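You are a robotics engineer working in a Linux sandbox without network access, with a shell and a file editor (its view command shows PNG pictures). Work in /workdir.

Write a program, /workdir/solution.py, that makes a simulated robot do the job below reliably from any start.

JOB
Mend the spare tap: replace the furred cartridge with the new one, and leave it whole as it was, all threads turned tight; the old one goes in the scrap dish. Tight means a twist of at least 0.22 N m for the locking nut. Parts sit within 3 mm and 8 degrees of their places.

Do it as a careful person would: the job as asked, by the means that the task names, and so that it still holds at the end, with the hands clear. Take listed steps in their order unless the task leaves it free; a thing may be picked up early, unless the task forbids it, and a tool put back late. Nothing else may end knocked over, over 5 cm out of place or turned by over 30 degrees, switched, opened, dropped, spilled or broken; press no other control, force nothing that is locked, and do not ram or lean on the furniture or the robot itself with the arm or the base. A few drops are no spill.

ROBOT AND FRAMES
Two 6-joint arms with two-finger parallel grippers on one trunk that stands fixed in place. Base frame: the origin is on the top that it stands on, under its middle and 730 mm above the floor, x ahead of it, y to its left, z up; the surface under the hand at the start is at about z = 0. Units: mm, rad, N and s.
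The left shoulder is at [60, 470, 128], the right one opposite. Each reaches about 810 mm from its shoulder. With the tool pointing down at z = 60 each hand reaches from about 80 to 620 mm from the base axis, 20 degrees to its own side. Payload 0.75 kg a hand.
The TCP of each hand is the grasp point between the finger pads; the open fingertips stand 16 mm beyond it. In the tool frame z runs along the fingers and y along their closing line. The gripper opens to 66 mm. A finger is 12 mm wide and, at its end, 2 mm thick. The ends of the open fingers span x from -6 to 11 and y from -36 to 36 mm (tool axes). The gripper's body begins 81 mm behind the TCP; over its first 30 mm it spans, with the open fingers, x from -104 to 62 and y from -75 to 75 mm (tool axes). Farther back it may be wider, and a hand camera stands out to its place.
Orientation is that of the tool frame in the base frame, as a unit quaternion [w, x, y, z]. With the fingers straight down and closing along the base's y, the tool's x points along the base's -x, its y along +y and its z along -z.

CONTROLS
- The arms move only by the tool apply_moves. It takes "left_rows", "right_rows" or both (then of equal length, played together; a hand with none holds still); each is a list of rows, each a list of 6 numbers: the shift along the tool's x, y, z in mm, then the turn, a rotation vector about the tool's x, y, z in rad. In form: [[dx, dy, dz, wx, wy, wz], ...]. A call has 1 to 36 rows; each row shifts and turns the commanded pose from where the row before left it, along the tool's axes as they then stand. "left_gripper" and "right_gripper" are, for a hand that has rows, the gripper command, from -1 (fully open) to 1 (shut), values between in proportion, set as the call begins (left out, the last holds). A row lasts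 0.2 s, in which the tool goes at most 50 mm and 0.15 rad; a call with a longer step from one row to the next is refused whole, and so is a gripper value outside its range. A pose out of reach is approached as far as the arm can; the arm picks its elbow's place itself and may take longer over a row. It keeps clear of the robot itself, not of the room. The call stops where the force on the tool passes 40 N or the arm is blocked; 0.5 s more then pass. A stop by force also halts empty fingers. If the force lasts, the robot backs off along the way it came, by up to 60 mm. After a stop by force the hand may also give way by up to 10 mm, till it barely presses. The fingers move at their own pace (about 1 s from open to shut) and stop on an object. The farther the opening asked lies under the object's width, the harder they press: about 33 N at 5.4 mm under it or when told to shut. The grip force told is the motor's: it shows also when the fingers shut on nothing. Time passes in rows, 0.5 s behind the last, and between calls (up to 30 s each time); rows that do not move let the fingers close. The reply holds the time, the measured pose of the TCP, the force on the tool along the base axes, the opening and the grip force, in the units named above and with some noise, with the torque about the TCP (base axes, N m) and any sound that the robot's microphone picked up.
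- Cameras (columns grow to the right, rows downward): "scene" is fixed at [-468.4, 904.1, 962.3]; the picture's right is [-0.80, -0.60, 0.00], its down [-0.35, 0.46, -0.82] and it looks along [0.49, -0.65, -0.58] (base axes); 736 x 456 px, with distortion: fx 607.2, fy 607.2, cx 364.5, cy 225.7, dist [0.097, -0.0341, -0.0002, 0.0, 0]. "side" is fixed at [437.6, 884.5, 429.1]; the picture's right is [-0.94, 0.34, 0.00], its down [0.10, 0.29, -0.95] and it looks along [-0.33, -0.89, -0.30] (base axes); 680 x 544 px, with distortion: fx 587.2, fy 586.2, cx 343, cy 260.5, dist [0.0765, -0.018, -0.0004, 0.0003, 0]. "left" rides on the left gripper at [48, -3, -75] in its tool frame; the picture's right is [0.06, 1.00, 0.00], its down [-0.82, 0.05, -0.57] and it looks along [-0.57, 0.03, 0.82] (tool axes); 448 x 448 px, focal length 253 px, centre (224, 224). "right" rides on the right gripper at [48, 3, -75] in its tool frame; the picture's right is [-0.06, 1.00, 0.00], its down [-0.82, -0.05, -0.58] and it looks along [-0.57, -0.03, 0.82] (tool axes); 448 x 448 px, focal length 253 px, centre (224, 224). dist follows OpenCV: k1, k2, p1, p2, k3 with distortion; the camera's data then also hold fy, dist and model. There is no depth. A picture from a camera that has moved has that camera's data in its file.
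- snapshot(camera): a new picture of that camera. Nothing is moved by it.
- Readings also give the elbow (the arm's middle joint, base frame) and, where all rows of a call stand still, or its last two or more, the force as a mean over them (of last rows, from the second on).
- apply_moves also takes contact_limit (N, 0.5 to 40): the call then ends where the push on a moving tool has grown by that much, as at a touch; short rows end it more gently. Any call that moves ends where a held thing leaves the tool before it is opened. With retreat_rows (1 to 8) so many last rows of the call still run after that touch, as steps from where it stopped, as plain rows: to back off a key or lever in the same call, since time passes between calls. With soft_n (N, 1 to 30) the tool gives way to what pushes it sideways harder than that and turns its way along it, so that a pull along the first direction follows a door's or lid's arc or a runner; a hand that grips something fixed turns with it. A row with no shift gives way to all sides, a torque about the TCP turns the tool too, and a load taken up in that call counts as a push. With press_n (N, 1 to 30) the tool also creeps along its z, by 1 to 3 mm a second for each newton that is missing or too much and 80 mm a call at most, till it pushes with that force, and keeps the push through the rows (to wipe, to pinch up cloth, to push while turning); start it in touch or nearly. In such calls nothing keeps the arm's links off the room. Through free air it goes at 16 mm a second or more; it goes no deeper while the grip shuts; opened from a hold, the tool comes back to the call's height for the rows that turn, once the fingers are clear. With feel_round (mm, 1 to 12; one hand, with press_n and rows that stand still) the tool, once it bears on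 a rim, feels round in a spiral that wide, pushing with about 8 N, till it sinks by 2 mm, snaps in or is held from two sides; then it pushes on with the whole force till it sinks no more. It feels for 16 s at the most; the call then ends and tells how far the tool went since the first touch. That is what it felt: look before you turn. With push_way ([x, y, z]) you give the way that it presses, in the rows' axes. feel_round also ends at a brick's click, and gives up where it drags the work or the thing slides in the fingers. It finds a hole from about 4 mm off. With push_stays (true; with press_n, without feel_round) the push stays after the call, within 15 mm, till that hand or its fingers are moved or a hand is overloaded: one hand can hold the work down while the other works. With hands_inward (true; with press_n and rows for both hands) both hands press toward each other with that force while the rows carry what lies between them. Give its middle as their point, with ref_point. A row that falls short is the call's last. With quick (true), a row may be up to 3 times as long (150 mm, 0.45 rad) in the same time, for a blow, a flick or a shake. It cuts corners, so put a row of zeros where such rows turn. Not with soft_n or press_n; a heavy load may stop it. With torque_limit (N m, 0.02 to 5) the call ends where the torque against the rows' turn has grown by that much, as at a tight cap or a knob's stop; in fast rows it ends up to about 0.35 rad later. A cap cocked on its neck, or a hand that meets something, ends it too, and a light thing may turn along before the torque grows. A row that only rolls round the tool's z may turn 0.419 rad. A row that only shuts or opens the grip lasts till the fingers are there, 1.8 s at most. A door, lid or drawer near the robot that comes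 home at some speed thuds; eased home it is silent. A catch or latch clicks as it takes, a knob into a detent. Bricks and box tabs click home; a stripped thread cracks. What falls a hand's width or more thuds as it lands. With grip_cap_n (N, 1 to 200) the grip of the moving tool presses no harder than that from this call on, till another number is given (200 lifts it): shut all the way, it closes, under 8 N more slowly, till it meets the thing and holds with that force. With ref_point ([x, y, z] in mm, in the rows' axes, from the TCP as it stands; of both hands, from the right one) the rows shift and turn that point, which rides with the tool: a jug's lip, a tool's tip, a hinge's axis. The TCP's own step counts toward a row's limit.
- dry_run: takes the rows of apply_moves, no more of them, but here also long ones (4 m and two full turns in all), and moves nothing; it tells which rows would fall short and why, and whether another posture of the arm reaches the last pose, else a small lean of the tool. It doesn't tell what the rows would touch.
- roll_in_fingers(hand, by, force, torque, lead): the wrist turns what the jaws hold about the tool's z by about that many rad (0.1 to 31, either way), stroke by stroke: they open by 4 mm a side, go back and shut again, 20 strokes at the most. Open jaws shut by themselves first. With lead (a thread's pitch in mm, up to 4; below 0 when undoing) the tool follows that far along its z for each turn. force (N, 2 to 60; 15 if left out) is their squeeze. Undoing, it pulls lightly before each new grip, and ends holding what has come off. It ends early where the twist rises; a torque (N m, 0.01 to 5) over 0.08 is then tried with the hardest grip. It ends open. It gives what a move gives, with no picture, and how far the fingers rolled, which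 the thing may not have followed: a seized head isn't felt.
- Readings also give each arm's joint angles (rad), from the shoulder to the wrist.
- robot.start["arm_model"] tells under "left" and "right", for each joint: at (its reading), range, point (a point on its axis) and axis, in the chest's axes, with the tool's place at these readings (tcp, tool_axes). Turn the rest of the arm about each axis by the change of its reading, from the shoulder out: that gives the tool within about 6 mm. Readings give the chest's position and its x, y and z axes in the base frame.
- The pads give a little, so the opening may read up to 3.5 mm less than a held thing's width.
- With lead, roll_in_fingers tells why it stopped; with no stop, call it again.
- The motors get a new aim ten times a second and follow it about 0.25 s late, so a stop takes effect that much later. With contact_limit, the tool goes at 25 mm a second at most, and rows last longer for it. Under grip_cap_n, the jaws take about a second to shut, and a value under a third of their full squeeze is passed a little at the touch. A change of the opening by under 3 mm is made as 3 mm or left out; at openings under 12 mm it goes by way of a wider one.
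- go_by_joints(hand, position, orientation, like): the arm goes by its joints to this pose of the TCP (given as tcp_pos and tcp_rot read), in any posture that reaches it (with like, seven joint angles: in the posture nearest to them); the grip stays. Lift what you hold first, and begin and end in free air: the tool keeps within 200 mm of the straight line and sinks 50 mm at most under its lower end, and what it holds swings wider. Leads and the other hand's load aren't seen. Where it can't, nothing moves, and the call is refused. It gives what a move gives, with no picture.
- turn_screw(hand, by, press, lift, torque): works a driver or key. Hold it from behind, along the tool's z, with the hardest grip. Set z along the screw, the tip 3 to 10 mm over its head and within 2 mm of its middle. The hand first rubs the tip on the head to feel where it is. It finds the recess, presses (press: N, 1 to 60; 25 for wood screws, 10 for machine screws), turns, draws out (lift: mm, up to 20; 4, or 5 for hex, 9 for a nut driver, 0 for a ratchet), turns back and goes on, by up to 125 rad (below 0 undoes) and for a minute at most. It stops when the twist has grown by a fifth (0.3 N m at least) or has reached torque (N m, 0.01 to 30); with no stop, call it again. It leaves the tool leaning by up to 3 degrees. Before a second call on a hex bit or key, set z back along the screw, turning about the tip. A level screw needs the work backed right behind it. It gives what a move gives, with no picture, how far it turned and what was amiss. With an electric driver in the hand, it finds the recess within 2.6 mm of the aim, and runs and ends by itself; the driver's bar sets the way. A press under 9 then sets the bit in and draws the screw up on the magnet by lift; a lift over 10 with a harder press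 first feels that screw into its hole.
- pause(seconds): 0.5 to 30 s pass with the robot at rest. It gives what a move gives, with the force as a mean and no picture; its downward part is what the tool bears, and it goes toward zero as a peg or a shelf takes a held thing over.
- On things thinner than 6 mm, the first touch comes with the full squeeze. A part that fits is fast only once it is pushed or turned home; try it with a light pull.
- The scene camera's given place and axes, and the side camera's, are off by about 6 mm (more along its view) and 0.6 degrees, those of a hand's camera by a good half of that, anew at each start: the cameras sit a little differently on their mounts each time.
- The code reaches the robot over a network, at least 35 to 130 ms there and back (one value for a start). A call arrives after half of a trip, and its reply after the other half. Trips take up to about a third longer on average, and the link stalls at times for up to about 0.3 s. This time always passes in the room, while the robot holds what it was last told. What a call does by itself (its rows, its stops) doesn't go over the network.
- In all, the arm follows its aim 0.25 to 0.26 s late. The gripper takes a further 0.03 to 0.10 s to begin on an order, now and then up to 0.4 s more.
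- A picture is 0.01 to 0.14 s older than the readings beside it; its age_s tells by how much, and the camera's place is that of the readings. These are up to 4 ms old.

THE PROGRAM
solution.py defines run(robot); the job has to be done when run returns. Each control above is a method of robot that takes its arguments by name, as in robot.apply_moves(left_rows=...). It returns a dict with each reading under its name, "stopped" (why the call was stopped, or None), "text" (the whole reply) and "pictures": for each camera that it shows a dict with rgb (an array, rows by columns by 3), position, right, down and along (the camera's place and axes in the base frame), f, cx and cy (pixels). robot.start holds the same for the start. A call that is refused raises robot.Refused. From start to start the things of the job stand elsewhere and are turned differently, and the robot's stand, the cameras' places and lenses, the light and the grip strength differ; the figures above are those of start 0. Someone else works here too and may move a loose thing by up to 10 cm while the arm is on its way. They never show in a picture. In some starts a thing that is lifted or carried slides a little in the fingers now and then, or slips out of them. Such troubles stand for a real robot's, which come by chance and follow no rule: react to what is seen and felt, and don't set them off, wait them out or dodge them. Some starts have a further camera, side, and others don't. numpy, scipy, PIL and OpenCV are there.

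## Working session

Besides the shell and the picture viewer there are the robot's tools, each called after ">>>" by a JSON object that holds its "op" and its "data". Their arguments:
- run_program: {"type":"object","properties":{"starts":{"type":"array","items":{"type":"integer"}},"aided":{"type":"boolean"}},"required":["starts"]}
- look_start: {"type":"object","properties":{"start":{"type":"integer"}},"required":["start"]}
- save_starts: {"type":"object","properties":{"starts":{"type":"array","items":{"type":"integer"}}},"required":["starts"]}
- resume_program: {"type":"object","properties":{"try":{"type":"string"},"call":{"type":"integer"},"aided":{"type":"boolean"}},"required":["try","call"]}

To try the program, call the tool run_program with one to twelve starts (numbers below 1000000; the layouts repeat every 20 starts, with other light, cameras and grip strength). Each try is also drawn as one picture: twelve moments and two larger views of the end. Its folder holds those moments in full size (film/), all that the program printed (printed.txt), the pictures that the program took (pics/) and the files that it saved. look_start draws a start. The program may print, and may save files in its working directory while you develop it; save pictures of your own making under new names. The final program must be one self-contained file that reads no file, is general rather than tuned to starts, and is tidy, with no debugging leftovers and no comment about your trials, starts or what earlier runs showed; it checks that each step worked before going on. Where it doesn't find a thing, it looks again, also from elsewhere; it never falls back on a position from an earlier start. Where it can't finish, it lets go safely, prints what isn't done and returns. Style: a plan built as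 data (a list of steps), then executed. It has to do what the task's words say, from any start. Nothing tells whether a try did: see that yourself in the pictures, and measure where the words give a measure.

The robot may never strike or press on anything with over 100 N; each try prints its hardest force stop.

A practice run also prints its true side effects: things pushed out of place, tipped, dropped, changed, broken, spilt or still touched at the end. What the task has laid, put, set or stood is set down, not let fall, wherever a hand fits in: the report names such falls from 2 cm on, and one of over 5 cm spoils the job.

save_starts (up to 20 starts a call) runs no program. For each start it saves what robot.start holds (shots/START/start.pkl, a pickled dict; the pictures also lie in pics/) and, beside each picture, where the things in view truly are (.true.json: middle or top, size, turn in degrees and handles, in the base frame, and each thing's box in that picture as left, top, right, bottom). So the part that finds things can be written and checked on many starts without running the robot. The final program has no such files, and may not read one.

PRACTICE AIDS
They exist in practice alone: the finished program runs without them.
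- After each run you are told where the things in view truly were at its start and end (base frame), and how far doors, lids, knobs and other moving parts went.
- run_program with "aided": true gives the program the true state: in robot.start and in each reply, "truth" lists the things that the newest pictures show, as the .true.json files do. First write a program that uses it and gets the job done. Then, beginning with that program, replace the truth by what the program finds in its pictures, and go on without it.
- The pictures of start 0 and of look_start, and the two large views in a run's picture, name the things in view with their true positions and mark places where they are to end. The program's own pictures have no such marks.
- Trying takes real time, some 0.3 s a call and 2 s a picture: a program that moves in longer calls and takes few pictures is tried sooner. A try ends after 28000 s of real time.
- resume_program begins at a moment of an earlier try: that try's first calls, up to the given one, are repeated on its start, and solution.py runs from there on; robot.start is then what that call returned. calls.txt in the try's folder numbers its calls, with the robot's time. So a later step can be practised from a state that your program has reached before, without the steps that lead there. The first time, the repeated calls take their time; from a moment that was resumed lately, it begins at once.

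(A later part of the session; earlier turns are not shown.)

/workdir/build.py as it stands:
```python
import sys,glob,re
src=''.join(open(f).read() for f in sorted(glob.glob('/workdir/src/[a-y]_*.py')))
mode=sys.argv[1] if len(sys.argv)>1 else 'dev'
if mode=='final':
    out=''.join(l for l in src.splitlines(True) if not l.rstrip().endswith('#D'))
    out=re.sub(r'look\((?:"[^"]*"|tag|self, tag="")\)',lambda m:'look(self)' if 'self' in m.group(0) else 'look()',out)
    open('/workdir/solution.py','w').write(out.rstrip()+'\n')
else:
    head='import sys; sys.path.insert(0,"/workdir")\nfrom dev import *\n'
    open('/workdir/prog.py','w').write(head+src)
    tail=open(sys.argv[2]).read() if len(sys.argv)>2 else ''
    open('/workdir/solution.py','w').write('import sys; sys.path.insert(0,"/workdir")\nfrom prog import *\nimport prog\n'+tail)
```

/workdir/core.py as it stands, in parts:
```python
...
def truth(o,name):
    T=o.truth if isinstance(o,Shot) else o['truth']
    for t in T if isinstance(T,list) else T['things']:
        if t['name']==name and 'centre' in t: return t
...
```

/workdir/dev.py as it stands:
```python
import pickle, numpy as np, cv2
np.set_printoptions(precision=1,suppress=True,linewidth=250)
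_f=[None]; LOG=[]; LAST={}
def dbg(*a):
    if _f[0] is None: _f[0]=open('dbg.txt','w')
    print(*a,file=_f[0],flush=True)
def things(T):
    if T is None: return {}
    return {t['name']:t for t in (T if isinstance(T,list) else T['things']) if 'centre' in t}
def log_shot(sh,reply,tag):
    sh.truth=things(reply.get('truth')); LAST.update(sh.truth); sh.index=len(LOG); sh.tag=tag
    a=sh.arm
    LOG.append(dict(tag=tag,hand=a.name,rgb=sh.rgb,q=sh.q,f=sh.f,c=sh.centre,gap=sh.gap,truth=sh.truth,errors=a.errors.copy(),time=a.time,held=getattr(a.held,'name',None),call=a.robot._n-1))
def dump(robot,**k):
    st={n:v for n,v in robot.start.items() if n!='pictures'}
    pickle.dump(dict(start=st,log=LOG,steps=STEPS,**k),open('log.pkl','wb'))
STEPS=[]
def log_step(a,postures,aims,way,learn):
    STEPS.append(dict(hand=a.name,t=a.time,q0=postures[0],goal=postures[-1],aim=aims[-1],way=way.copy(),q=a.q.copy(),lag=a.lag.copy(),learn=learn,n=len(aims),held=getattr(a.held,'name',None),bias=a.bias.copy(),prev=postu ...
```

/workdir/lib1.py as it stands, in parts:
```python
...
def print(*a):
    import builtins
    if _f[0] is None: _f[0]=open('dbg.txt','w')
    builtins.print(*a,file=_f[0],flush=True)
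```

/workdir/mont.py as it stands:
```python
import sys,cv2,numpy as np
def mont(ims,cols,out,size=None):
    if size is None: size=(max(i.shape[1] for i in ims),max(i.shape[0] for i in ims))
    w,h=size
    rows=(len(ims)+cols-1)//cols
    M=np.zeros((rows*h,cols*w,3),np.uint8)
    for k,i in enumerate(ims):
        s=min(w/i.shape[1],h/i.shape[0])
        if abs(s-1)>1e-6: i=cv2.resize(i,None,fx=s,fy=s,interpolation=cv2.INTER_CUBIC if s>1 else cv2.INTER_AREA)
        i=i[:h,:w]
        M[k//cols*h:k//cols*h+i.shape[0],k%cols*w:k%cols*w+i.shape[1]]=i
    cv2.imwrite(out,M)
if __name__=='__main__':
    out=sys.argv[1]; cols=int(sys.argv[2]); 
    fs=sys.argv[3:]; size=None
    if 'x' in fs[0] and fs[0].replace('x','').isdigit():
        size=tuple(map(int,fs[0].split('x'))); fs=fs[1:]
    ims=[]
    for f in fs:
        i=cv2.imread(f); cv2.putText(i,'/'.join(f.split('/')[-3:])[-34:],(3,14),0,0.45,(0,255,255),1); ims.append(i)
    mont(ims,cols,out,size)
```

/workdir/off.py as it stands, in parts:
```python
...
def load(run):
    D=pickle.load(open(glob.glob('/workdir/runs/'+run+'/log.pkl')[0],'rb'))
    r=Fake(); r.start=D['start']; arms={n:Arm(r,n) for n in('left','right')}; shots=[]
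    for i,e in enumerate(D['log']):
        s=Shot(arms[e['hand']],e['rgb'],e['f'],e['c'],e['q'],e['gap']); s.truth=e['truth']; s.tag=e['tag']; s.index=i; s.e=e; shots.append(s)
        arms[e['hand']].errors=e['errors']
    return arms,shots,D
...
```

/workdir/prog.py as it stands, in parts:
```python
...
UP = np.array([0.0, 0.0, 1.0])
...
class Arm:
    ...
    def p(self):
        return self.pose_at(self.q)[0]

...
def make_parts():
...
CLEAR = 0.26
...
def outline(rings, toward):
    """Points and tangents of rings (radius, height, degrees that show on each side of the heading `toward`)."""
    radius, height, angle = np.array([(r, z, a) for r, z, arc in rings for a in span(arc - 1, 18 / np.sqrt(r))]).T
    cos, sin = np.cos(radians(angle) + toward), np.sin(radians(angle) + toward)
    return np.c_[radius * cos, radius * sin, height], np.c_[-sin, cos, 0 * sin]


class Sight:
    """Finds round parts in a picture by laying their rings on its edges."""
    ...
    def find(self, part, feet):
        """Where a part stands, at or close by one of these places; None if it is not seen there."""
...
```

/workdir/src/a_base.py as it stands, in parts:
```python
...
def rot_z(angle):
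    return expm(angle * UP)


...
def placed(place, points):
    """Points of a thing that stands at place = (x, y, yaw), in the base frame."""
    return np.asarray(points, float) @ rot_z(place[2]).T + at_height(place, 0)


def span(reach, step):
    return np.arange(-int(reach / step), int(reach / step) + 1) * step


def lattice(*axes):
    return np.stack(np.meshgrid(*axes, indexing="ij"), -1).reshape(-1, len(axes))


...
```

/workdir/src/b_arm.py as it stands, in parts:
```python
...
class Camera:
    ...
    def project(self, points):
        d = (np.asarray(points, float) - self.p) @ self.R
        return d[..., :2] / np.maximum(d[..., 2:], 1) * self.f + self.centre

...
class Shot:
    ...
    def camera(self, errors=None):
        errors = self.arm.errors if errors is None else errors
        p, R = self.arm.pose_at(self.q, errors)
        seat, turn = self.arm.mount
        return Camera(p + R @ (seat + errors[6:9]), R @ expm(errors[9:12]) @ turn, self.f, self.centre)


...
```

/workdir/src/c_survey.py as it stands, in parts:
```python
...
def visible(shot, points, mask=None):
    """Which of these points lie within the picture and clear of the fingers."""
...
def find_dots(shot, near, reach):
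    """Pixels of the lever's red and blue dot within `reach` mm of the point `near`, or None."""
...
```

View /workdir/start0/pics/000_scene.png

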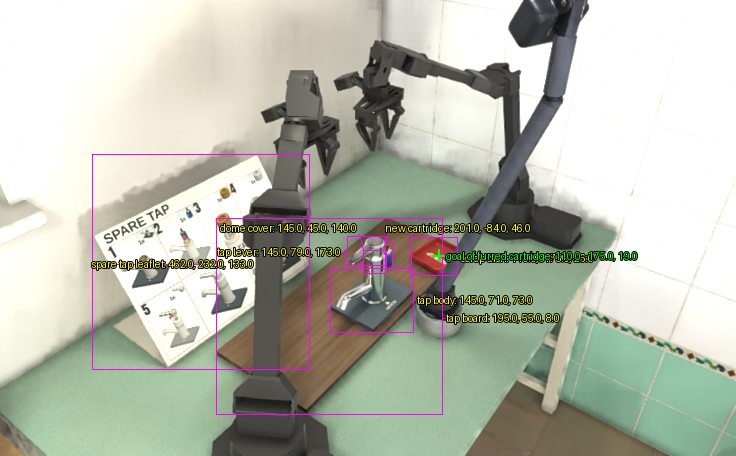

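```bash
cd /workdir && cat off.py an9.py an10.py show2.py e.sh; ls runs; grep -v survey runs/020_start21/dbg.txt | cut -c1-150 | head -120
```

```text
import sys; sys.path.insert(0,'/workdir')
import dev; dev._f[0]=open('/tmp/dbg.txt','w')
from prog import *
import prog, glob, time
from mont import mont
class Fake: pass
def load(run):
    D=pickle.load(open(glob.glob('/workdir/runs/'+run+'/log.pkl')[0],'rb'))
    r=Fake(); r.start=D['start']; arms={n:Arm(r,n) for n in('left','right')}; shots=[]
    for i,e in enumerate(D['log']):
        s=Shot(arms[e['hand']],e['rgb'],e['f'],e['c'],e['q'],e['gap']); s.truth=e['truth']; s.tag=e['tag']; s.index=i; s.e=e; shots.append(s)
        arms[e['hand']].errors=e['errors']
    return arms,shots,D
def resurvey(arms,shots):
    for a in arms.values(): a.errors=np.zeros(15)
    ov=[s for s in shots if s.tag=='overview']
    tap=find_rectangle(ov,PLATE,-1); board=find_rectangle(ov,BOARD,1); S=Survey(tap,board)
    for a in sorted(arms.values(),key=lambda a:norm(a.shoulder[:2]-tap[:2])):
        for s in shots:
            if s.arm is a and s.tag in('overview','survey'): S.add(s)
    return S
def free_cam(S,v):
    c0=v['shot'].camera()
    def cam(x): return Camera(c0.p+x[:3],expm(x[3:])@c0.R,c0.f,c0.centre)
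    def m(x):
        c=cam(x); r=[edge_misses(c,S.tap,S.board,v['edges'])]; w=[np.full(len(r[0]),.1)]
        if v['dots'] is not None: r.append((c.project(placed(S.tap,LEVER_DOTS+LEVER_SEAT*UP))-v['dots']).ravel()); w.append(np.full(4,1.))
        return np.concatenate(r),np.concatenate(w)
    x=np.zeros(6)
    for sc in(2,.7,.3): x=robust_fit(m,x,np.zeros(6),np.array([5,5,5,.03,.03,.03]),sc)
    return x,cam(x),m(x)[0]
from off import *
NAMES=Job.NAMES
R0={'nut':[(11.5,26,180),(22.75,26.5,180)],'dome':[(12,41.5,180),(24.75,37.5,180)],'lever':[(18.5,24.5,180)],'new cartridge':[(11.5,39,180),(4.75,60.5,180),(14.75,37,180)]}
R0['old cartridge']=R0['new cartridge']
RUNS=[d[5:] for d in sorted(glob.glob('runs/020*')+glob.glob('runs/019*')+['runs/018_start2'])]
def truth_pose(D,shots,s,name):
    t0=[x.truth['dome cover'] for x in shots if 'dome cover' in x.truth][0]; t0=np.array(t0['centre'])*[1,1,0]
    t=s.truth.get(NAMES[name])
    if t is None: return None
    R=rot_z(radians(t['yaw']+90)); c=np.array(t['centre'],float); c[2]=t['foot_top_z'][0]
    if name=='lever': c-=R[:,1]*33.5
    if 'cart' in name: c+=R[:,0]*.8
    return placed(D['tap'],c-t0),rot_z(D['tap'][2])@R
if __name__=='__main__':
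    rs=np.arange(3,29,.25); zs=np.arange(-3,66,.5); acc={}
    for run in RUNS:
        arms,shots,D=load(run)
        for s in shots:
            k,_,name=s.tag.partition(' ')
            if k not in('above','left','around','gripped') or name not in R0: continue
            if k=='gripped' and name=='nut': continue
            tp=truth_pose(D,shots,s,name)
            if tp is None: continue
            F=edge_field(s); c=s.camera(); foot=tp[0]; tw=heading(c.p-foot)
            P,T=outline(R0[name],tw); G=lattice(np.arange(-3,3.1,.25),np.arange(-3,3.1,.25),[0])
            sc=match(F,c,foot+G[:,None]+P,T); foot=foot+G[sc.argmax()]
            for arc in(60,-60):
                P,T=outline([(1,0,arc)],tw); G=lattice(rs,zs)
                M=match(F,c,foot+G[:,:1,None]*P+G[:,1:,None]*UP,T).reshape(len(rs),len(zs))
                acc.setdefault((name,arc),[]).append(M)
            P,T=outline([(1,0,25)],tw+pi/2); P2,T2=outline([(1,0,25)],tw-pi/2); P=np.r_[P,P2]; T=np.r_[T,T2]
            acc.setdefault((name,0),[]).append(match(F,c,foot+G[:,:1,None]*P+G[:,1:,None]*UP,T).reshape(len(rs),len(zs)))
    ims=[]
    from scipy.ndimage import maximum_filter
    for name in R0:
        M=[np.mean(acc[name,a],0) for a in(60,0,-60)]
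        im=np.clip(np.dstack(M)*1.6,0,1).transpose(1,0,2)[::-1]
        im=cv2.resize((im*255).astype(np.uint8),None,fx=3,fy=6,interpolation=cv2.INTER_NEAREST)[...,::-1].copy()
        for r in range(5,30,5): cv2.putText(im,str(r),(int((r-3)*12)-5,im.shape[0]-3),0,.4,(255,255,255),1)
        for z in range(0,66,5): cv2.putText(im,'-'+str(z),(0,int((65.5-z)*12)+7),0,.4,(255,255,255),1)
        cv2.putText(im,name,(100,14),0,.5,(0,255,255),1); ims.append(im)
        for lab,A in(('all',np.mean(M,0)),('near+side',(M[0]+M[1])/2),('far+side',(M[2]+M[1])/2)):
            pk=np.argwhere((A==maximum_filter(A,(7,7)))&(A>.2))
            print(name,len(acc[name,0]),lab,[(float(rs[i]),float(zs[j]),round(float(A[i,j]),2)) for i,j in sorted(pk,key=lambda p:-A[p[0],p[1]])[:7]])
    mont(ims,5,'v/a.png')
from an9 import *
parts=make_parts(); res={}
t0=time.time()
for run in RUNS:
    arms,shots,D=load(run)
    for s in shots:
        k,_,name=s.tag.partition(' ')
        if k not in('above','left','held','entry','gripped') or name not in parts: continue
        tp=truth_pose(D,shots,s,name)
        if tp is None: continue
        part=parts[name]; S=Sight(s); p,R=s.arm.pose_at(s.q)
        if k in('above','left'):
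            sc,foot,tilt=S.settle(part.rings,tp[0]+[3.3,-4.2,0],(10,10,0,0)); key=(name,'stand')
        else:
            sc,foot,tilt=S.settle(part.rings,p-(part.hold+3)*UP,(4,4,10,radians(9)),p,R[:,1]); key=(name,k)
        turn=None
        if name=='lever': turn=S.lever_turn(foot,tilt@tp[1])
        if name=='new cartridge': turn=S.rib_turn(foot,tilt@tp[1])
        h=rot_z(heading(-R[:,0])); e=(foot-tp[0])@h; sh=S.colour_share(part,foot)[0]
        row=np.r_[sc,sh,e,np.degrees(logm(tilt)@R[:,1]),np.nan if turn is None else np.degrees(turn)]
        res.setdefault(key,[]).append(row)
        if sc<.25 or sh<.5 or norm(e)>3.2 or (name in('lever','new cartridge') and (turn is None or abs(turn)>.05)): print('  odd',run,s.index,s.tag,np.round(row,2).tolist(),getattr(S,'rib',''))
np.set_printoptions(precision=2)
for k,v in sorted(res.items()):
    v=np.array(v); print(k,len(v),'min',v[:,:2].min(0),'mean',np.nanmean(v,0),'sd',np.nanstd(v,0)[2:])
print(time.time()-t0)
import sys,pickle,cv2,glob,re,numpy as np
from mont import mont
# show2.py 'runglob' 'tag regex' cols crop scale [max]
cols=int(sys.argv[3]); crop=eval(sys.argv[4]); sc=float(sys.argv[5]); ims=[]
for run in sorted(glob.glob('runs/'+sys.argv[1])):
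    try: D=pickle.load(open(run+'/log.pkl','rb'))['log']
    except Exception: continue
    for i,e in enumerate(D):
        if re.search(sys.argv[2],e['tag']):
            im=cv2.resize(e['rgb'][crop[2]:crop[3],crop[0]:crop[1],::-1].copy(),None,fx=sc,fy=sc,interpolation=cv2.INTER_CUBIC)
            cv2.putText(im,f"{run[5:].replace('_start','/')} {i} {e['tag']}",(3,14),0,0.45,(0,255,255),1); ims.append(im)
mont(ims[:int(sys.argv[6]) if len(sys.argv)>6 else 99],cols,'v/a.png')
#!/bin/bash
for d in runs/$1*; do echo "## $d"; grep -Ev "${2:-^[lr] t|^survey|^rect}" $d/dbg.txt | cut -c1-${3:-170}; done
002_start0
003_start0
004_start0
004_start1
005_start0
005_start1
006_start0
007_start0
008_start0
009_start0
010_start0
011_start0
012_start0
013_start0
014_start0
015_start1
015_start10
015_start15
015_start2
015_start7
015_start8
016_start15
017_start2
018_start1
018_start10
018_start2
018_start7
019_start1
019_start10
019_start23
019_start7
020_start21
020_start22
020_start25
020_start27
020_start29
020_start31
020_start33
020_start39
===== find the tap and calibrate the arms 0 0
l t 2.0 n 1 to [240. 140. 310.] e [ 0.4 -1.7 -6.9] [0.9 0.7 0. ] F [ 2.5 -3.2  1. ] gap 66.0
r t 4.0 n 1 to [ 240. -140.  310.] e [ 0.5  2.2 -6.8] [-1.   0.7 -0.1] F [1.4 2.7 0.7] gap 66.0
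rectangle (np.float32(1.1409512), array([258.,  40.,   0.]))
rectangle (np.float32(1.0829656), array([294.,  48.,  -0.]))
r t 8.5 n 1 to [ 260. -410.  300.] e [ 3.   2.9 -2.9] [-1.   0.6  0.2] F [-1.4 -0.5  0.8] gap 66.0
l t 11.6 n 1 to [228.3  95.4 270. ] e [ 1.1  0.7 -0.9] [0.2 0.1 0. ] F [  5.  -10.3   7.2] gap 66.0
l t 15.2 n 1 to [248.1  40.7 230. ] e [-0.8 -0.2  3.1] [-0.2 -0.1  0.2] F [-0.2 -2.1 -2.1] gap 66.0
l t 19.2 n 1 to [247.5  41.5 230. ] e [ 0.  -0.9 -0.6] [-0.1  0.1  0.1] F [-0.7  4.1 -5.2] gap 66.0
l t 22.7 n 1 to [259.   90.9 240. ] e [ 0.6 -1.1 -2.3] [ 0.2  0.1 -0.1] F [-1.7  3.  -3.2] gap 66.0
l t 29.1 n 1 to [247.7  41.4 230. ] e [ 0.7 -0.2  1. ] [-0.2  0.  -0.1] F [-1.3  5.6 -3.3] gap 66.0
l t 33.1 n 1 to [247.3  41.6 230. ] e [-1.7  1.1 -1.4] [ 0.4  0.3 -0.1] F [ 1.9 -5.7  2.6] gap 66.0
l t 36.7 n 1 to [203.7  66.2 240. ] e [ 1.4  0.5 -0.1] [-0.1  0.2  0.1] F [ 0.9 -2.1 -0.9] gap 66.0
l t 43.5 n 1 to [260. 410. 300.] e [ 2.2 -3.6 -0.9] [ 1.3  0.6 -0.1] F [-1.6  1.9 -0.7] gap 66.0
r t 47.2 n 1 to [200.6 -84.9 270. ] e [ 7.2 -5.9  5. ] [ 1.   0.8 -0. ] F [-1.  -3.2 -1.6] gap 66.0
r t 51.2 n 1 to [236.6  13.7 230. ] e [ 0.2  0.6 -0.9] [ 0.1  0.2 -0.2] F [ -6.6 -16.7  -7.8] gap 66.0
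r t 55.0 n 1 to [236.6  13.7 230. ] e [-1.5 -1.7  7.8] [ 0.6 -0.2 -0.2] F [ 5.7 17.5  8. ] gap 66.0
r t 58.5 n 1 to [204.9  14.6 240. ] e [-0.6  0.8  3.3] [0.5 0.2 0. ] F [ 1.2  3.3 -0.4] gap 66.0
r t 65.1 n 1 to [236.6  13.7 230. ] e [ 0.4  1.  -8.9] [-0.8  0.2 -0.2] F [-3.1 -7.3 -2.9] gap 66.0
r t 69.2 n 1 to [236.6  13.7 230. ] e [ 0.2 -0.9  8. ] [ 0.6 -0.4 -0. ] F [-3.5 -9.4 -8. ] gap 66.0
r t 72.9 n 1 to [261.3  -5.9 240. ] e [-0.   0.   0.2] [ 0.  -0.1  0.5] F [3.6 6.2 2.1] gap 66.0
===== take the lever off 34 52
ease 0.9879338973521021
ROUTE lever tap -> board left [-90.   0.] [372.2  60.   15. ] -0.5983685456384139
r t 77.5 n 1 to [ 260. -410.  300.] e [ 2.2  2.6 -2.5] [-1.5  1.  -0.2] F [-0.9 -2.   1.5] gap 66.0
l t 86.0 n 3 to [246.8  41.9 215. ] e [0.5 0.6 2.1] [-0.2  0.1  0.3] F [  3.5 -10.5   4.6] gap 61.1
SIGHT 16 above lever [0.  0.5 0. ] 0.0 tilt 0
l t 89.8 n 2 to [246.8  41.9 180.5] e [-0.4  0.   0.4] [-0.2  0.  -0.1] F [-1.6  0.8 -1.9] gap 61.1
shut 40.0 p [246.6  42.1 180.3] F [ 2.2 -6.2  2.3]
   heard pop 93.9
l t 93.9 n 1 to [246.8  41.9 192.3] e [-0.1 -0.5  0.6] [-0.2  0.1  0. ] F [ 1.4 -5.8  1.8] gap 40.0
l t 95.5 n 1 to [246.8  41.9 201.5] e [ 0.5 -0.7  0.1] [-0.1 -0.1  0.1] F [-3.2  5.3 -6.3] gap 40.0
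l t 99.6 n 1 to [372.2  60.   79.5] e [-1.   0.3  1.5] [-0.1 -0.3 -0.2] F [ 4.9 -5.3 -0.2] gap 40.0
HELD 19 held lever [-0.6 -0.  -0.5] -0.2 tilt 0 40.0
l t 102.0 n 1 to [372.2  60.   39.5] e [ 0.1 -0.5 -2. ] [ 0.2 -0.2 -0.2] F [ 0.2 -1.2 -0.9] gap 40.0
down [372.2  59.8  14.5] [-3.1  4.2 -2. ]
l t 108.1 n 1 to [372.6  60.   69. ] e [ 0.6 -0.8  2. ] [-0.1 -0.2  0. ] F [ 6.5 -8.4  0. ] gap 61.1
SIGHT 20 left lever [-0.2 -0.9  0. ] 0.0 tilt 0
===== take the dome off 54 76
ease 0.9863089946688368
ROUTE dome tap -> board left [-0.  0.] [298.8 210.8  15. ] -0.5983685456384139
l t 118.4 n 2 to [246.8  41.9 191. ] e [ 0.1 -0.3  0.6] [-0.   0.1  0.3] F [ 1.3 -1.2 -0.3] gap 66.0
SIGHT 21 above dome [0. 0. 0.] 0.0 tilt 0
l t 120.8 n 1 to [246.8  41.9 152. ] e [ 0.1 -0.5  0.5] [-0.1  0.1 -0.1] F [-1.1  2.5 -3.3] gap 66.0
   heard pop 122.5
shut 49.6 p [246.6  42.1 151.8] F [-0.7  0.3  1. ]
l t 124.8 n 1 to [246.8  41.9 163.7] e [-0.1  0.2 -0.3] [-0.1  0.   0.1] F [-2.2  4.2 -4.6] gap 49.6
l t 127.3 n 1 to [246.8  41.9 215. ] e [-0.2 -0.1  1.2] [-0.2  0.2  0.2] F [-4.6 10.9 -8.6] gap 49.6
l t 131.5 n 1 to [298.8 210.8  93. ] e [-0.5  0.7 -0.8] [ 0.3 -0.2  0.1] F [ 1.   0.5 -3.2] gap 49.6
HELD 24 held dome [-0.4  0.4 -0.2] 0.1 tilt 1 49.6
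l t 133.7 n 1 to [298.8 210.8  53. ] e [ 1.4  0.8 -1.1] [ 0.2 -0.1 -0.2] F [-0.8  0.1 -2.2] gap 49.6
down [298.  210.1  14.5] [ 1.7 -3.3  2.1]
l t 140.1 n 1 to [298.1 210.2  87. ] e [-0.8  0.9 -0.9] [0.6 0.2 0.1] F [ 0.6 -3.1 -0.7] gap 65.7
SIGHT 25 left dome [-0.2 -0.4  0. ] 0.0 tilt 0
===== unscrew the locking nut 71 100
ease 1.0
ROUTE nut tap -> board left [-0.  0.] [224.3 261.6  15. ] -0.5983685456384139
l t 146.8 n 1 to [246.8  41.9 180. ] e [-0.1 -0.6 -1.1] [-0.1  0.7 -0. ] F [-3.6  7.5 -3.2] gap 65.7
SIGHT 26 above nut [0. 0. 0.] 0.0 tilt 0
l t 150.6 n 2 to [246.8  41.9 146.5] e [ 0.4 -0.4  1. ] [-0.2 -0.2 -0.1] F [-0.1 -2.4 -0.8] gap 65.7
shut 43.7 p [246.9  41.7 145.9] F [ 1.9 -3.4  0. ]
stroke [246.7  41.6 147. ] 43.7 0.01
shut 44.0 p [247.1  41.7 146.8] F [ 2.9 -5.8  3.2]
stroke [246.7  41.6 148.1] 44.0 -0.02
shut 44.3 p [247.1  41.5 148.3] F [-1.7  1.7  0.3]
stroke [246.7  41.2 149.4] 44.3 -0.01
shut 44.3 p [247.1  41.7 149.2] F [-0.9  1.3  1.2]
stroke [247.2  41.6 149.8] 44.3 -0.03
pull 7.622352400489547 [-3.5  8.1 -6.3]
l t 196.6 n 1 to [246.8  41.9 169.4] e [-0.5  1.1  2.5] [-0.1  0.1 -0.4] F [ 2.4 -6.7  1.6] gap 44.3
l t 198.8 n 1 to [246.8  41.9 205.5] e [-0.4  0.1  1. ] [-0.4  0.  -0.3] F [-2.5  7.5 -6.7] gap 44.3
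l t 204.8 n 1 to [224.3 261.6  83.5] e [ 2.1 -0.5 -1.2] [ 0.5  0.  -0.3] F [-0.2  1.  -5.1] gap 44.3
HELD 29 held nut [-0.9  0.2 -0.8] 103.7 tilt 1 44.3
l t 207.0 n 1 to [224.3 261.6  43.5] e [-0.9  0.9 -0.9] [ 0.1 -0.1 -0. ] F [-0.5  2.4 -4.6] gap 44.3
down [225.2 260.6  13.8] [ 5.2 -4.8 -3.2]
l t 213.1 n 1 to [225.4 260.6  72. ] e [-0.5  0.9 -2. ] [ 0.3  0.3 -0.2] F [-0.2  0.4 -2.9] gap 64.5
SIGHT 30 left nut [ 1.8 -1.5  0. ] 104.0 tilt 0
===== put the old cartridge in the scrap dish 104 163
ease 0.39151477360393133
ROUTE old cartridge tap -> dish right [30. 15.] [ 188.7 -163.5   19. ] -0.5983685456384139
l t 219.0 n 1 to [260. 410. 300.] e [-0.6 -2.1  3.4] [ 0.3 -0.6 -0.3] F [ 1.  -0.5 -2.9] gap 64.5
r t 226.7 n 2 to [246.8  41.9 203. ] e [ 0.8 -0.5  2.1] [ 0.1 -0.2 -0.4] F [ 4.4 15.5  5.5] gap 49.0
SIGHT 31 above old cartridge [-0.2  0.   0. ] 0.0 tilt 0
r t 233.4 n 4 to [246.8  41.9 152. ] e [-0.2 -0.5  1. ] [ 0.2 -0.1  0.1] F [ 0.7  0.3 -0.7] gap 49.0
shut 28.5 p [247.3  43.3 150.9] F [ 4.  10.8  4.6]
r t 237.1 n 1 to [246.8  41.9 162.9] e [-0.6 -0.9  1.9] [0.  0.1 0.1] F [ 2.   7.3 -0.6] gap 28.5
r t 238.8 n 1 to [246.8  41.9 181. ] e [0.4 1.5 3.5] [ 0.1  0.  -0.1] F [ 1.4  2.7 -0.4] gap 28.5
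r t 243.0 n 1 to [ 188.7 -163.5  105. ] e [-0.3 -1.9 -3.1] [-0.6  0.3 -0. ] F [0.6 7.4 0.6] gap 28.5
HELD 34 held old cartridge [ 0.7 -2.2 -1.1] -0.0 tilt 1 28.5
r t 245.2 n 1 to [ 187.6 -161.6   65. ] e [-1.   0.8  0.3] [0.1 0.1 0.2] F [ 0.3 -0.6 -4.1] gap 28.5
down [ 189.7 -163.3   18.1] [ 0.9  9.1 -1.6]
r t 250.7 n 1 to [ 188.3 -162.6  111. ] e [-0.1  0.7 -2.2] [-0.5  0.1  0.2] F [-1.4 -0.8 -0.8] gap 49.3
SIGHT 35 left old cartridge [ 0.8 -0.   0. ] -1.0 tilt 0
===== fit the new cartridge 125 189
ease 0.945
ROUTE new cartridge board -> tap right [30. 15.] [246.8  41.9 111. ] -0.5983685456384139
r t 260.8 n 2 to [ 317.5 -117.4  107. ] e [-0.7  0.8  0.6] [ 0.1 -0.2 -0.1] F [ 2.4  2.3 -0.7] gap 49.3
SIGHT 36 above new cartridge [0. 0. 0.] 0.0 tilt 0
r t 266.3 n 3 to [ 317.5 -117.4   56. ] e [ 0.5 -0.4  0.1] [-0.2  0.   0. ] F [ 3.7  4.8 -1.5] gap 49.3
shut 28.5 p [ 317.3 -117.7   55.8] F [-0.5 -0.3 -0.1]
r t 270.4 n 1 to [ 317.3 -117.7  165. ] e [ 0.7  1.2 -0.1] [-0.1  0.1  0.2] F [-1.1 -1.8 -3.5] gap 28.5
r t 276.9 n 1 to [246.8  41.9 181. ] e [-0.1 -0.6  2.6] [ 0.3  0.2 -0.1] F [ 4.1 12.   3.5] gap 28.5
HELD 39 held new cartridge [-1.4  0.6  2.9] -0.1 tilt 0 28.5
r t 281.3 n 3 to [246.2  41.5 178.8] e [ 0.4 -0.2 -0.5] [0.  0.1 0.2] F [-1.6 -6.1 -5.3] gap 28.5
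r t 286.9 n 4 to [246.2  41.5 178.8] e [ 0.2 -0.   0. ] [ 0.  0. -0.] F [ 3.8 15.7  4.8] gap 28.5
lower 124.33333333333333 [-1.5 -0.6  0.9] [ 4.6 14.8  4.8]
lower 117.66666666666667 [-1.4 -0.5  2.8] [-0.9  0.8 -0.2]
lower 111.0 [-1.3 -0.7  2.6] [1.  5.2 0.6]
bear -2.5 at [244.   40.7 155.2] F [-0.7 -0.8  1.1] gap 28.5
bear 0 at [244.1  40.6 155. ] F [ 4.7 10.4  1.2] gap 28.5
short 0.37836180882553094
r t 299.4 n 1 to [244.   40.5 203. ] e [ 0.2  0.7 -3.2] [-0.2  0.1 -0.2] F [ 0.5  0.7 -0.3] gap 49.3
SIGHT 41 left new cartridge [-1.2  0.   0. ] 0.0 tilt 0
===== screw the locking nut on tight 154 226
ease 1.0
ROUTE nut board -> tap left [-0.  0.] [246.8  41.9 123. ] -0.5983685456384139
r t 303.7 n 1 to [ 260. -410.  300.] e [ 2.2  2.3 -4.3] [-1.4  0.9  0. ] F [-2.2  0.5 -0.1] gap 49.3
l t 310.3 n 2 to [226.1 260.1  72. ] e [-0.3  0.4 -2.2] [ 0.5  0.3 -0. ] F [ 2.2 -2.  -0.3] gap 64.5
SIGHT 42 above nut [0. 0. 0.] 104.0 tilt 0
l t 318.5 n 5 to [226.1 260.1  38.5] e [ 0.7 -0.8  0.6] [-0.3 -0.2 -0. ] F [ 0.1  2.3 -3.7] gap 64.5
```

```bash
cd /workdir && python3 show2.py '020_start21' '^(held|entry|left|above) ' 6 '(0,448,0,448)' 0.6 30; grep -v survey runs/020_start21/dbg.txt | cut -c1-150 | sed -n '121,220p'
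```

```text
shut 44.3 p [225.6 260.1  37.8] F [ 1.5 -1.8  1. ]
l t 322.6 n 1 to [225.6 260.1 147.5] e [ 1.   0.2 -0.5] [ 0.   0.1 -0. ] F [-2.8  2.2 -3.5] gap 44.3
l t 329.3 n 2 to [246.8  41.9 205.5] e [-0.8  1.3  3.9] [-0.4  0.1  0.2] F [  4.6 -10.4   2.3] gap 44.3
HELD 45 held nut [-0.1 -0.2  0.1] 104.0 tilt 1 44.3
l t 333.6 n 3 to [246.8  41.9 200.5] e [-0.6 -0.4  0.4] [-0.  -0.   0.1] F [  6.1 -14.7   5.4] gap 44.3
l t 341.2 n 5 to [246.8  41.9 176.5] e [-0.5 -0.5 -0.7] [0.  0.1 0.1] F [-4.5 10.1 -7.5] gap 44.3
lower 143.625 [ 0.3 -0.5  0.2] [ 2.7 -5.3  1.2]
lower 138.25 [ 1.3 -0.2  0.3] [ 2.1 -3.2 -0.7]
lower 132.875 [ 1.  -1.1  0.6] [-0.4  2.5 -1.6]
lower 127.5 [-0.  -0.4 -0.5] [ -5.1  11.9 -12.3]
bear -2.5 at [246.7  41.4 150.5] F [-0.1 -0.6  7.3] gap 44.3
bear 0 at [246.6  41.5 150.5] F [-3.4  8.4 -4.3] gap 44.3
short -0.49697570086513565
bear -1.5 at [246.7  41.3 150.5] F [-4.2  6.8  1.3] gap 44.3
stroke [247.   41.7 149.2] 44.3 0.08 False -159.22533900332107
bear 0 at [247.   41.6 149.2] F [-4.1 10.4 -9.5] gap 44.3
shut 44.6 p [246.7  41.1 149.7] F [-3.   3.3  0.3]
bear -1.5 at [246.7  41.1 149.7] F [-2.   4.4  3.6] gap 44.6
stroke [247.2  41.1 148.6] 44.6 0.05 False -159.404910657589
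bear 0 at [247.2  41.3 148.6] F [-7.2 16.6 -6.4] gap 44.6
l t 381.2 n 3 to [246.8  41.9 148.5] e [-0.1  0.4  0.5] [ 0.2  0.1 -0.1] F [-1.8  3.  -4.1] gap 64.5
shut 44.0 p [246.9  41.5 148.3] F [-3.4  8.  -1.5]
bear -1.5 at [246.7  41.5 148.2] F [-0.7 -2.6  7.2] gap 44.0
stroke [247.3  41.7 146.6] 44.0 0.05 False -159.19544429291136
bear 0 at [247.3  41.6 146.6] F [-0.2  0.3  0.6] gap 44.0
shut 43.7 p [247.   41.5 147.9] F [-3.2  4.  -0.4]
bear -1.5 at [247.   41.4 148. ] F [-3.2  4.1  2.4] gap 43.7
STOP stopped in row 27 (left hand): the torque grew by the amount asked; the commanded pose is now the measured one 409.8
stroke [246.6  42.4 147.4] 43.7 -0.31 True 11.320634048348362
bear 0 at [246.6  42.3 147.2] F [-0.2 -2.6 -0.5] gap 43.7
tighten 0.31 [246.6  42.3 147.4] 43.7
tighten 0.46 [246.6  42.4 147.4] 43.7
bear 0 at [246.6  42.3 147.4] F [-4.6  8.5 -3.9] gap 43.7
l t 416.9 n 1 to [246.5  42.9 180. ] e [ 0.   0.2 -1.4] [ 0.1 -0.1 -1.2] F [ 2.7 -8.8  3.2] gap 63.9
SIGHT 47 left nut [0. 0. 0.] 74.8 tilt 0
===== press the dome on 217 336
ease 1.0
ROUTE dome board -> tap left [-0.  0.] [246.8  41.9 119. ] -0.5983685456384139
l t 426.8 n 3 to [298.6 210.4  87. ] e [1.4 0.3 0.2] [ 0.3 -0.4 -0.1] F [-0.9 -0.9 -1.3] gap 63.9
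SIGHT 48 above dome [0. 0. 0.] 0.0 tilt 0
l t 429.2 n 1 to [298.6 210.4  48. ] e [ 0.  -0.   0.7] [ 0.1 -0.  -0.3] F [ 4.  -3.1 -2.4] gap 63.9
shut 49.6 p [298.3 210.3  47.4] F [ 4.7 -3.5  0.3]
l t 433.2 n 1 to [298.3 210.3 157. ] e [ 0.6 -0.5 -2.5] [0.1 0.  0.2] F [ 2.  -1.8  0.3] gap 49.6
l t 438.2 n 2 to [246.8  41.9 215. ] e [-1.8  0.6  4.3] [-0.5  0.1 -0.1] F [ 3.  -5.9  1.2] gap 49.6
HELD 51 held dome [-0.1 -0.7 -0.3] -0.1 tilt 1 49.6
l t 439.6 n 1 to [246.8  41.9 210. ] e [-0.1  0.3  1.4] [-0.2  0.   0. ] F [ 2.9 -5.8  1. ] gap 49.6
l t 447.2 n 5 to [246.8  41.9 188. ] e [-0.1 -0.2  0.4] [-0.1  0.2 -0.1] F [-2.5  5.9 -5.8] gap 49.6
lower 144.6 [ 0.3 -0.6  0.7] [ 0.2  0.8 -2.9]
lower 138.2 [-0.1  0.1  0.5] [-2.9  5.3 -4.4]
lower 131.8 [ 0.6 -0.4  0.7] [ 0.3  1.6 -1.7]
lower 125.4 [ 0.6 -0.   1. ] [-2.6  6.5 -4. ]
lower 119.0 [ 0.5 -0.1  0.7] [ 1.  -1.9 -0.5]
bear -4 at [247.3  41.7 152.5] F [  4.1 -11.2  15.4] gap 49.6
bear -8 at [247.3  41.7 152.6] F [ 2.8 -8.6 18.4] gap 49.6
bear -12 at [247.2  41.7 152.4] F [ 4.3 -7.6 20.2] gap 49.6
   heard snap 463.7
bear -16 at [247.   42.2 151.5] F [ 0.8 -1.4 16.9] gap 49.6
bear 0 at [246.9  42.2 151.4] F [ 3.8 -7.2  1.4] gap 49.6
short -0.509906695287583
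l t 468.9 n 1 to [246.9  42.3 191. ] e [ 0.6 -0.5  0.8] [-0.2 -0.1 -0.1] F [-3.4  9.7 -7.6] gap 65.7
SIGHT 53 left dome [0. 0. 0.] 0.0 tilt 0
===== press the lever on 250 382
ease 0.9683190194300085
ROUTE lever board -> tap left [-90.   0.] [246.8  41.9 161. ] -0.5983685456384139
l t 477.6 n 2 to [372.   59.1  69. ] e [-0.3 -1.2  0.8] [-0.2 -0.2  0. ] F [-9.1 10.6 -4.2] gap 60.5
SIGHT 54 above lever [0. 0. 0.] 0.0 tilt 0
l t 482.8 n 3 to [372.   59.1  34.5] e [-0.2  0.3 -0.4] [ 0.1 -0.1 -0.1] F [-2.9  3.3 -2.9] gap 60.5
shut 40.0 p [372.1  58.8  35.1] F [-1.1  1.2  0.3]
l t 487.8 n 1 to [372.1  58.8 201.5] e [-0.6  0.2  2.5] [-0.1 -0.1  0. ] F [  8.3 -10.5   4.2] gap 40.0
l t 491.7 n 2 to [246.8  41.9 201.5] e [-0.4  1.6 -0.5] [-0.1  0.2  0.3] F [  4.5 -13.    4. ] gap 40.0
HELD 57 held lever [1.1 0.5 0.6] 0.3 tilt 0 40.0
l t 495.8 n 3 to [246.8  41.9 196.5] e [-0.  -0.3 -0.1] [-0.  -0.1 -0. ] F [-1.6  6.  -5.7] gap 40.0
l t 498.5 n 2 to [246.8  41.9 196.5] e [ 0.1 -0.2 -0.5] [-0.1  0.   0. ] F [-1.6  5.  -5.8] gap 40.0
lower 167.0 [ 0.4 -0.7  0.8] [ 0.  -0.4 -3. ]
lower 161.0 [-0.  -0.6  1.6] [ 1.2 -2.3  1.2]
bear -4 at [246.9  41.4 181.8] F [  4.5 -14.4  18.3] gap 40.0
bear -8 at [246.8  41.4 181.8] F [ 3.5 -9.2 15.3] gap 40.0
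   heard snap 507.6
bear -12 at [246.7  41.4 180.8] F [  4.5 -13.3  21.5] gap 40.0
bear 0 at [246.7  41.4 180.7] F [-2.1  3.7 -6.8] gap 40.0
short 0.32781117977859253
l t 512.3 n 1 to [246.6  41.6 215. ] e [-0.8  0.3 -0.4] [ 0.1  0.2 -0.1] F [ 0.6  0.  -0.9] gap 61.1
SIGHT 59 left lever [-0.  -0.5  0. ] 0.0 tilt 0
===== take the hands away 279 420
l t 516.5 n 1 to [260. 410. 300.] e [12.1 -2.2 -1. ] [1.2 0.6 0.1] F [ 0.8 -0.7  2.8] gap 61.1
r t 517.9 n 1 to [ 260. -410.  300.] e [-1.8 -1.5  3.7] [ 0.1 -1.   0.3] F [5.8 2.8 3.9] gap 49.3
```

View /workdir/v/a.png

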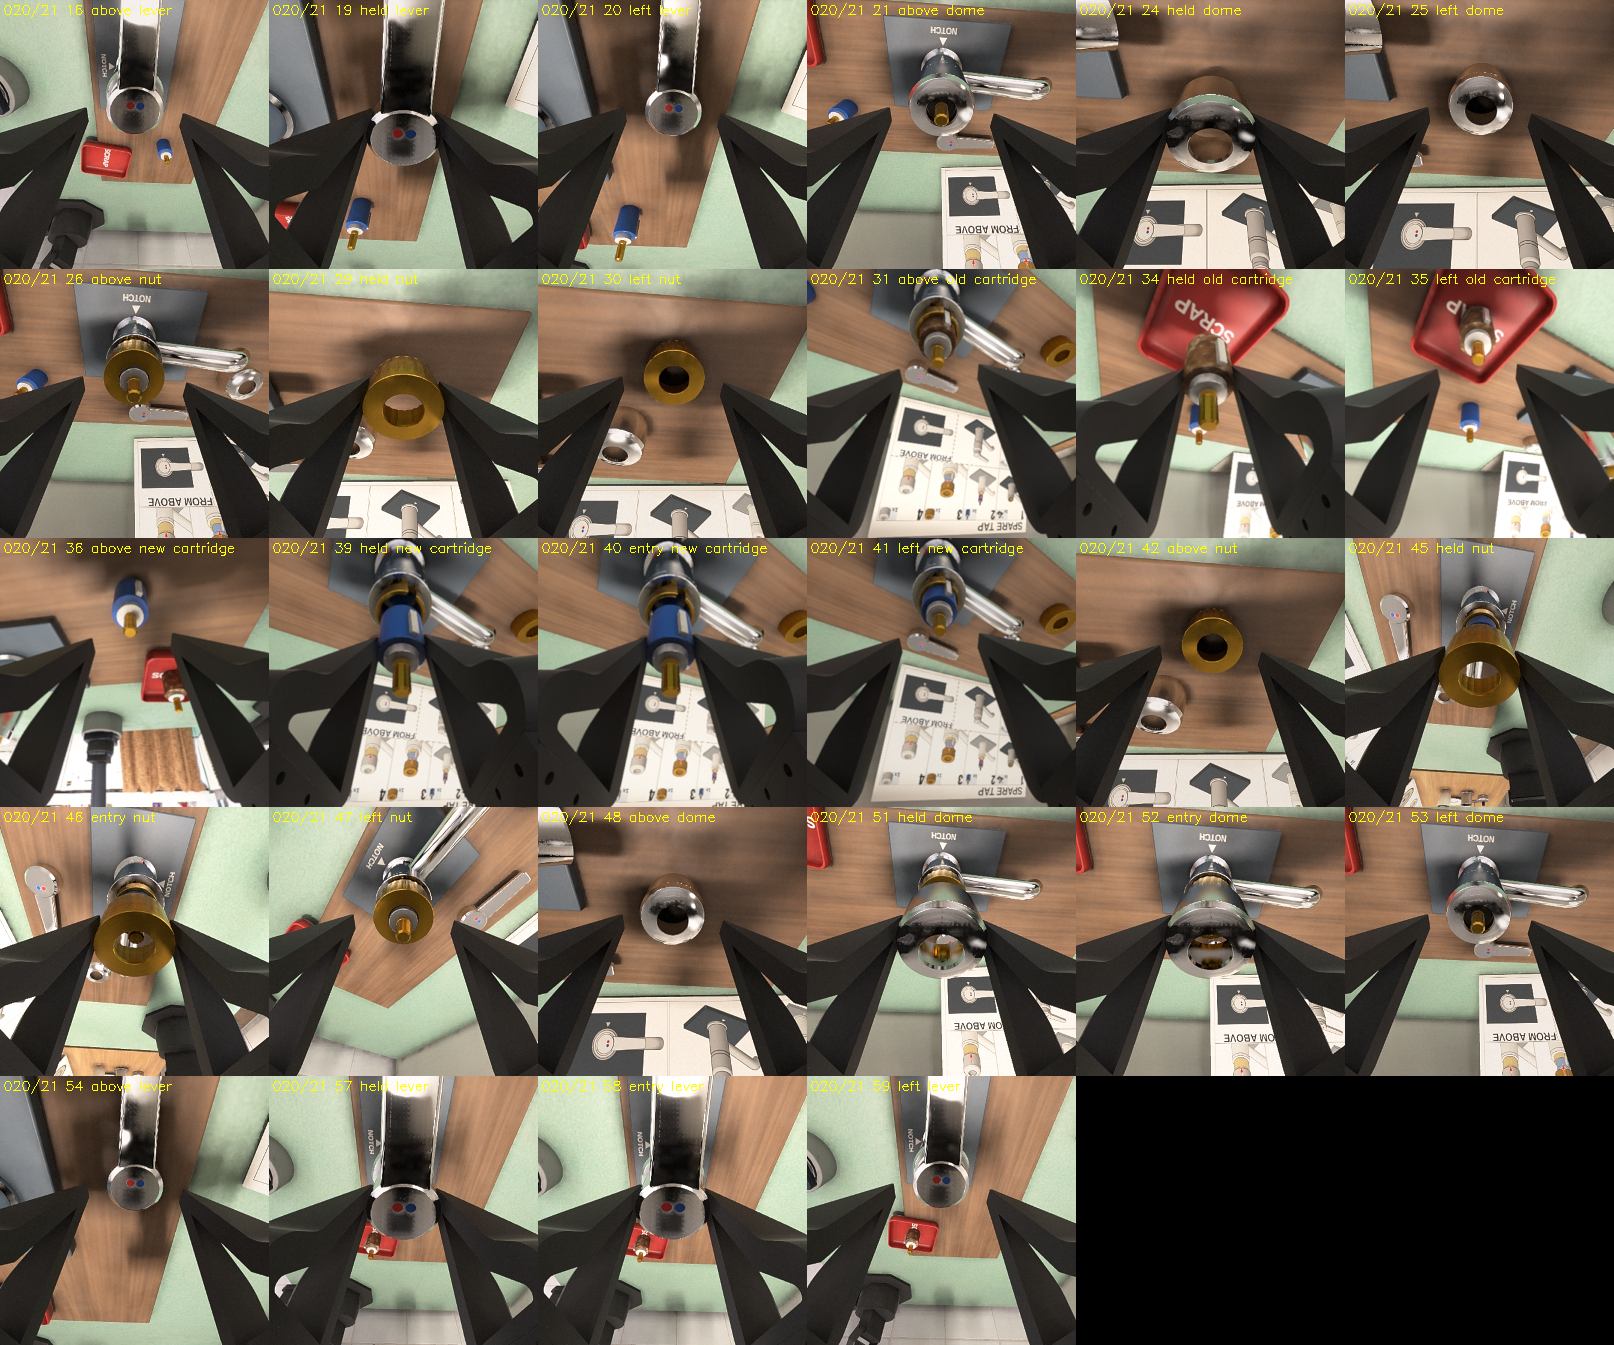

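```bash
cd /workdir && python3 - <<'E'
import json,glob
for s in range(20):
    T={}
    for f in glob.glob(f'shots/{s}/pics/*.true.json'):
        d=json.load(open(f)); d=d if isinstance(d,list) else d['things']
        for t in d:
            if 'centre' in t: T[t['name']]=t
    b=T['tap board']['centre']; l=T.get('spare tap leaflet'); 
    print(s,b[:2],'leaf',[round(l['centre'][i]-b[i]) for i in(0,1)],l['size'],l['yaw'],'new',[round(T['new cartridge']['centre'][i]-b[i]) for i in(0,1)],T['new cartridge']['yaw'],[ (k,[round(T[k]['centre'][i]-b[i]) for i in(0,1)]) for k in T if 'dish' in k], len(T))
print(T.keys())
E
```

```text
0 [195.0, 55.0] leaf [267, 177] [420.0, 193.0, 265.0] -92.0 new [6, -139] -9.0 [('scrap dish', [-85, -230])] 7
1 [295.0, 55.0] leaf [255, 221] [420.0, 193.0, 265.0] -85.0 new [23, -169] 57.0 [('scrap dish', [-106, -216])] 7
2 [195.0, 55.0] leaf [244, 267] [420.0, 193.0, 265.0] -89.0 new [-74, -152] 93.0 [('scrap dish', [-50, -230])] 7
3 [295.0, 55.0] leaf [238, 272] [420.0, 193.0, 265.0] -90.0 new [16, -138] 63.0 [('scrap dish', [-93, -218])] 7
4 [195.0, 55.0] leaf [272, 152] [420.0, 193.0, 265.0] -92.0 new [-71, -135] -90.0 [('scrap dish', [-50, -230])] 7
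5 [245.0, 55.0] leaf [274, 190] [420.0, 193.0, 265.0] -91.0 new [-9, -154] 166.0 [('scrap dish', [-50, -230])] 7
6 [195.0, 55.0] leaf [256, 212] [420.0, 193.0, 265.0] -90.0 new [11, -150] 179.0 [('scrap dish', [-50, -230])] 7
7 [245.0, 55.0] leaf [279, 262] [420.0, 193.0, 265.0] -88.0 new [-106, -129] 160.0 [('scrap dish', [-50, -230])] 7
8 [195.0, 55.0] leaf [283, 164] [420.0, 193.0, 265.0] -90.0 new [-17, -141] 124.0 [('scrap dish', [-50, -230])] 7
9 [245.0, 55.0] leaf [264, 175] [420.0, 193.0, 265.0] -87.0 new [-96, -227] 40.0 [('scrap dish', [12, -170])] 7Traceback (most recent call last):
  File "<stdin>", line 8, in <module>
KeyError: 'tap board'
```

```bash
cd /workdir && cat > an9.py <<'E'
from off import *
NAMES={'lever':"tap lever",'dome':"dome cover",'nut':"locking nut",'old cartridge':"furred cartridge",'new cartridge':"new cartridge"}
RUNS=[d[5:] for d in sorted(glob.glob('runs/020*')+glob.glob('runs/019*')+['runs/018_start2'])]
def truth_pose(D,shots,s,name):
    t0=[x.truth['dome cover'] for x in shots if 'dome cover' in x.truth][0]; t0=np.array(t0['centre'])*[1,1,0]
    t=s.truth.get(NAMES[name])
    if t is None: return None
    R=rot_z(radians(t['yaw']+90)); c=np.array(t['centre'],float); c[2]=t['foot_top_z'][0]
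    if name=='lever': c-=R[:,1]*33.5
    if 'cart' in name: c+=R[:,0]*.8
    return placed(D['tap'],c-t0),rot_z(D['tap'][2])@R
E
cat > an14.py <<'E'
from an9 import *
parts=make_parts(); res={}
t0=time.time()
for run in RUNS[::1]:
    if '33' in run: continue
    arms,shots,D=load(run)
    if D['tap'] is None: continue
    for s in shots:
        c=s.camera()
        if c.p[2]<240: continue
        S=None
        for name,part in parts.items():
            tp=truth_pose(D,shots,s,name)
            if tp is None or tp[0][2]>25: continue
            foot=tp[0]; top=foot+part.height*UP
            px=c.project(top)
            ring=foot+outline([(part.radius+3,part.height,180),(part.radius+3,0,180)],0)[0]
            if not visible(s,ring).all(): continue
            S=S or Sight(s); S.score=0
            feet=lattice(span(120,3),span(120,3),[0])+foot+[41,-30,0]
            f=S.find(part,feet); d=norm(top-c.p); ang=np.degrees(np.arccos((c.p-top)[2]/d))
            dots=find_dots(s,top,60) is not None if name=='lever' else False
            ok=S.score>0 and norm(S.foot-foot)<8
            res.setdefault(name,[]).append((d,ang,S.score,ok,dots))
            if not ok and S.score>CLEAR: print('false',run,s.index,name,round(float(S.score),2),S.foot-foot,round(d),round(ang))
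for k,v in res.items():
    v=np.array(v,float)
    for lo,hi in((0,250),(250,320),(320,400),(400,900)):
        m=(v[:,0]>=lo)&(v[:,0]<hi)
        if m.any(): w=v[m]; print(k,lo,len(w),'ang %.0f'%w[:,1].mean(),'right place',int(w[:,3].sum()),'clear',int(((w[:,2]>CLEAR)&(w[:,3]>0)).sum()),'dots',int(w[:,4].sum()),'score right',np.percentile(w[w[:,3]>0,2],[10,50]).round(2).tolist() if w[:,3].any() else '')
print(time.time()-t0)
E
python3 build.py dev t_full.py; python3 an14.py 2>&1 | tail -50
```

```text
new cartridge 0 12 ang 32 right place 9 clear 9 dots 0 score right [0.49, 0.54]
new cartridge 250 67 ang 33 right place 60 clear 60 dots 0 score right [0.37, 0.47]
new cartridge 320 29 ang 33 right place 25 clear 25 dots 0 score right [0.38, 0.45]
lever 0 2 ang 32 right place 2 clear 2 dots 2 score right [0.43, 0.44]
lever 250 65 ang 36 right place 55 clear 55 dots 50 score right [0.39, 0.46]
dome 250 1 ang 47 right place 1 clear 1 dots 0 score right [0.51, 0.51]
dome 320 1 ang 45 right place 1 clear 1 dots 0 score right [0.51, 0.51]
old cartridge 320 20 ang 54 right place 19 clear 17 dots 0 score right [0.27, 0.3]
11.465889692306519
```

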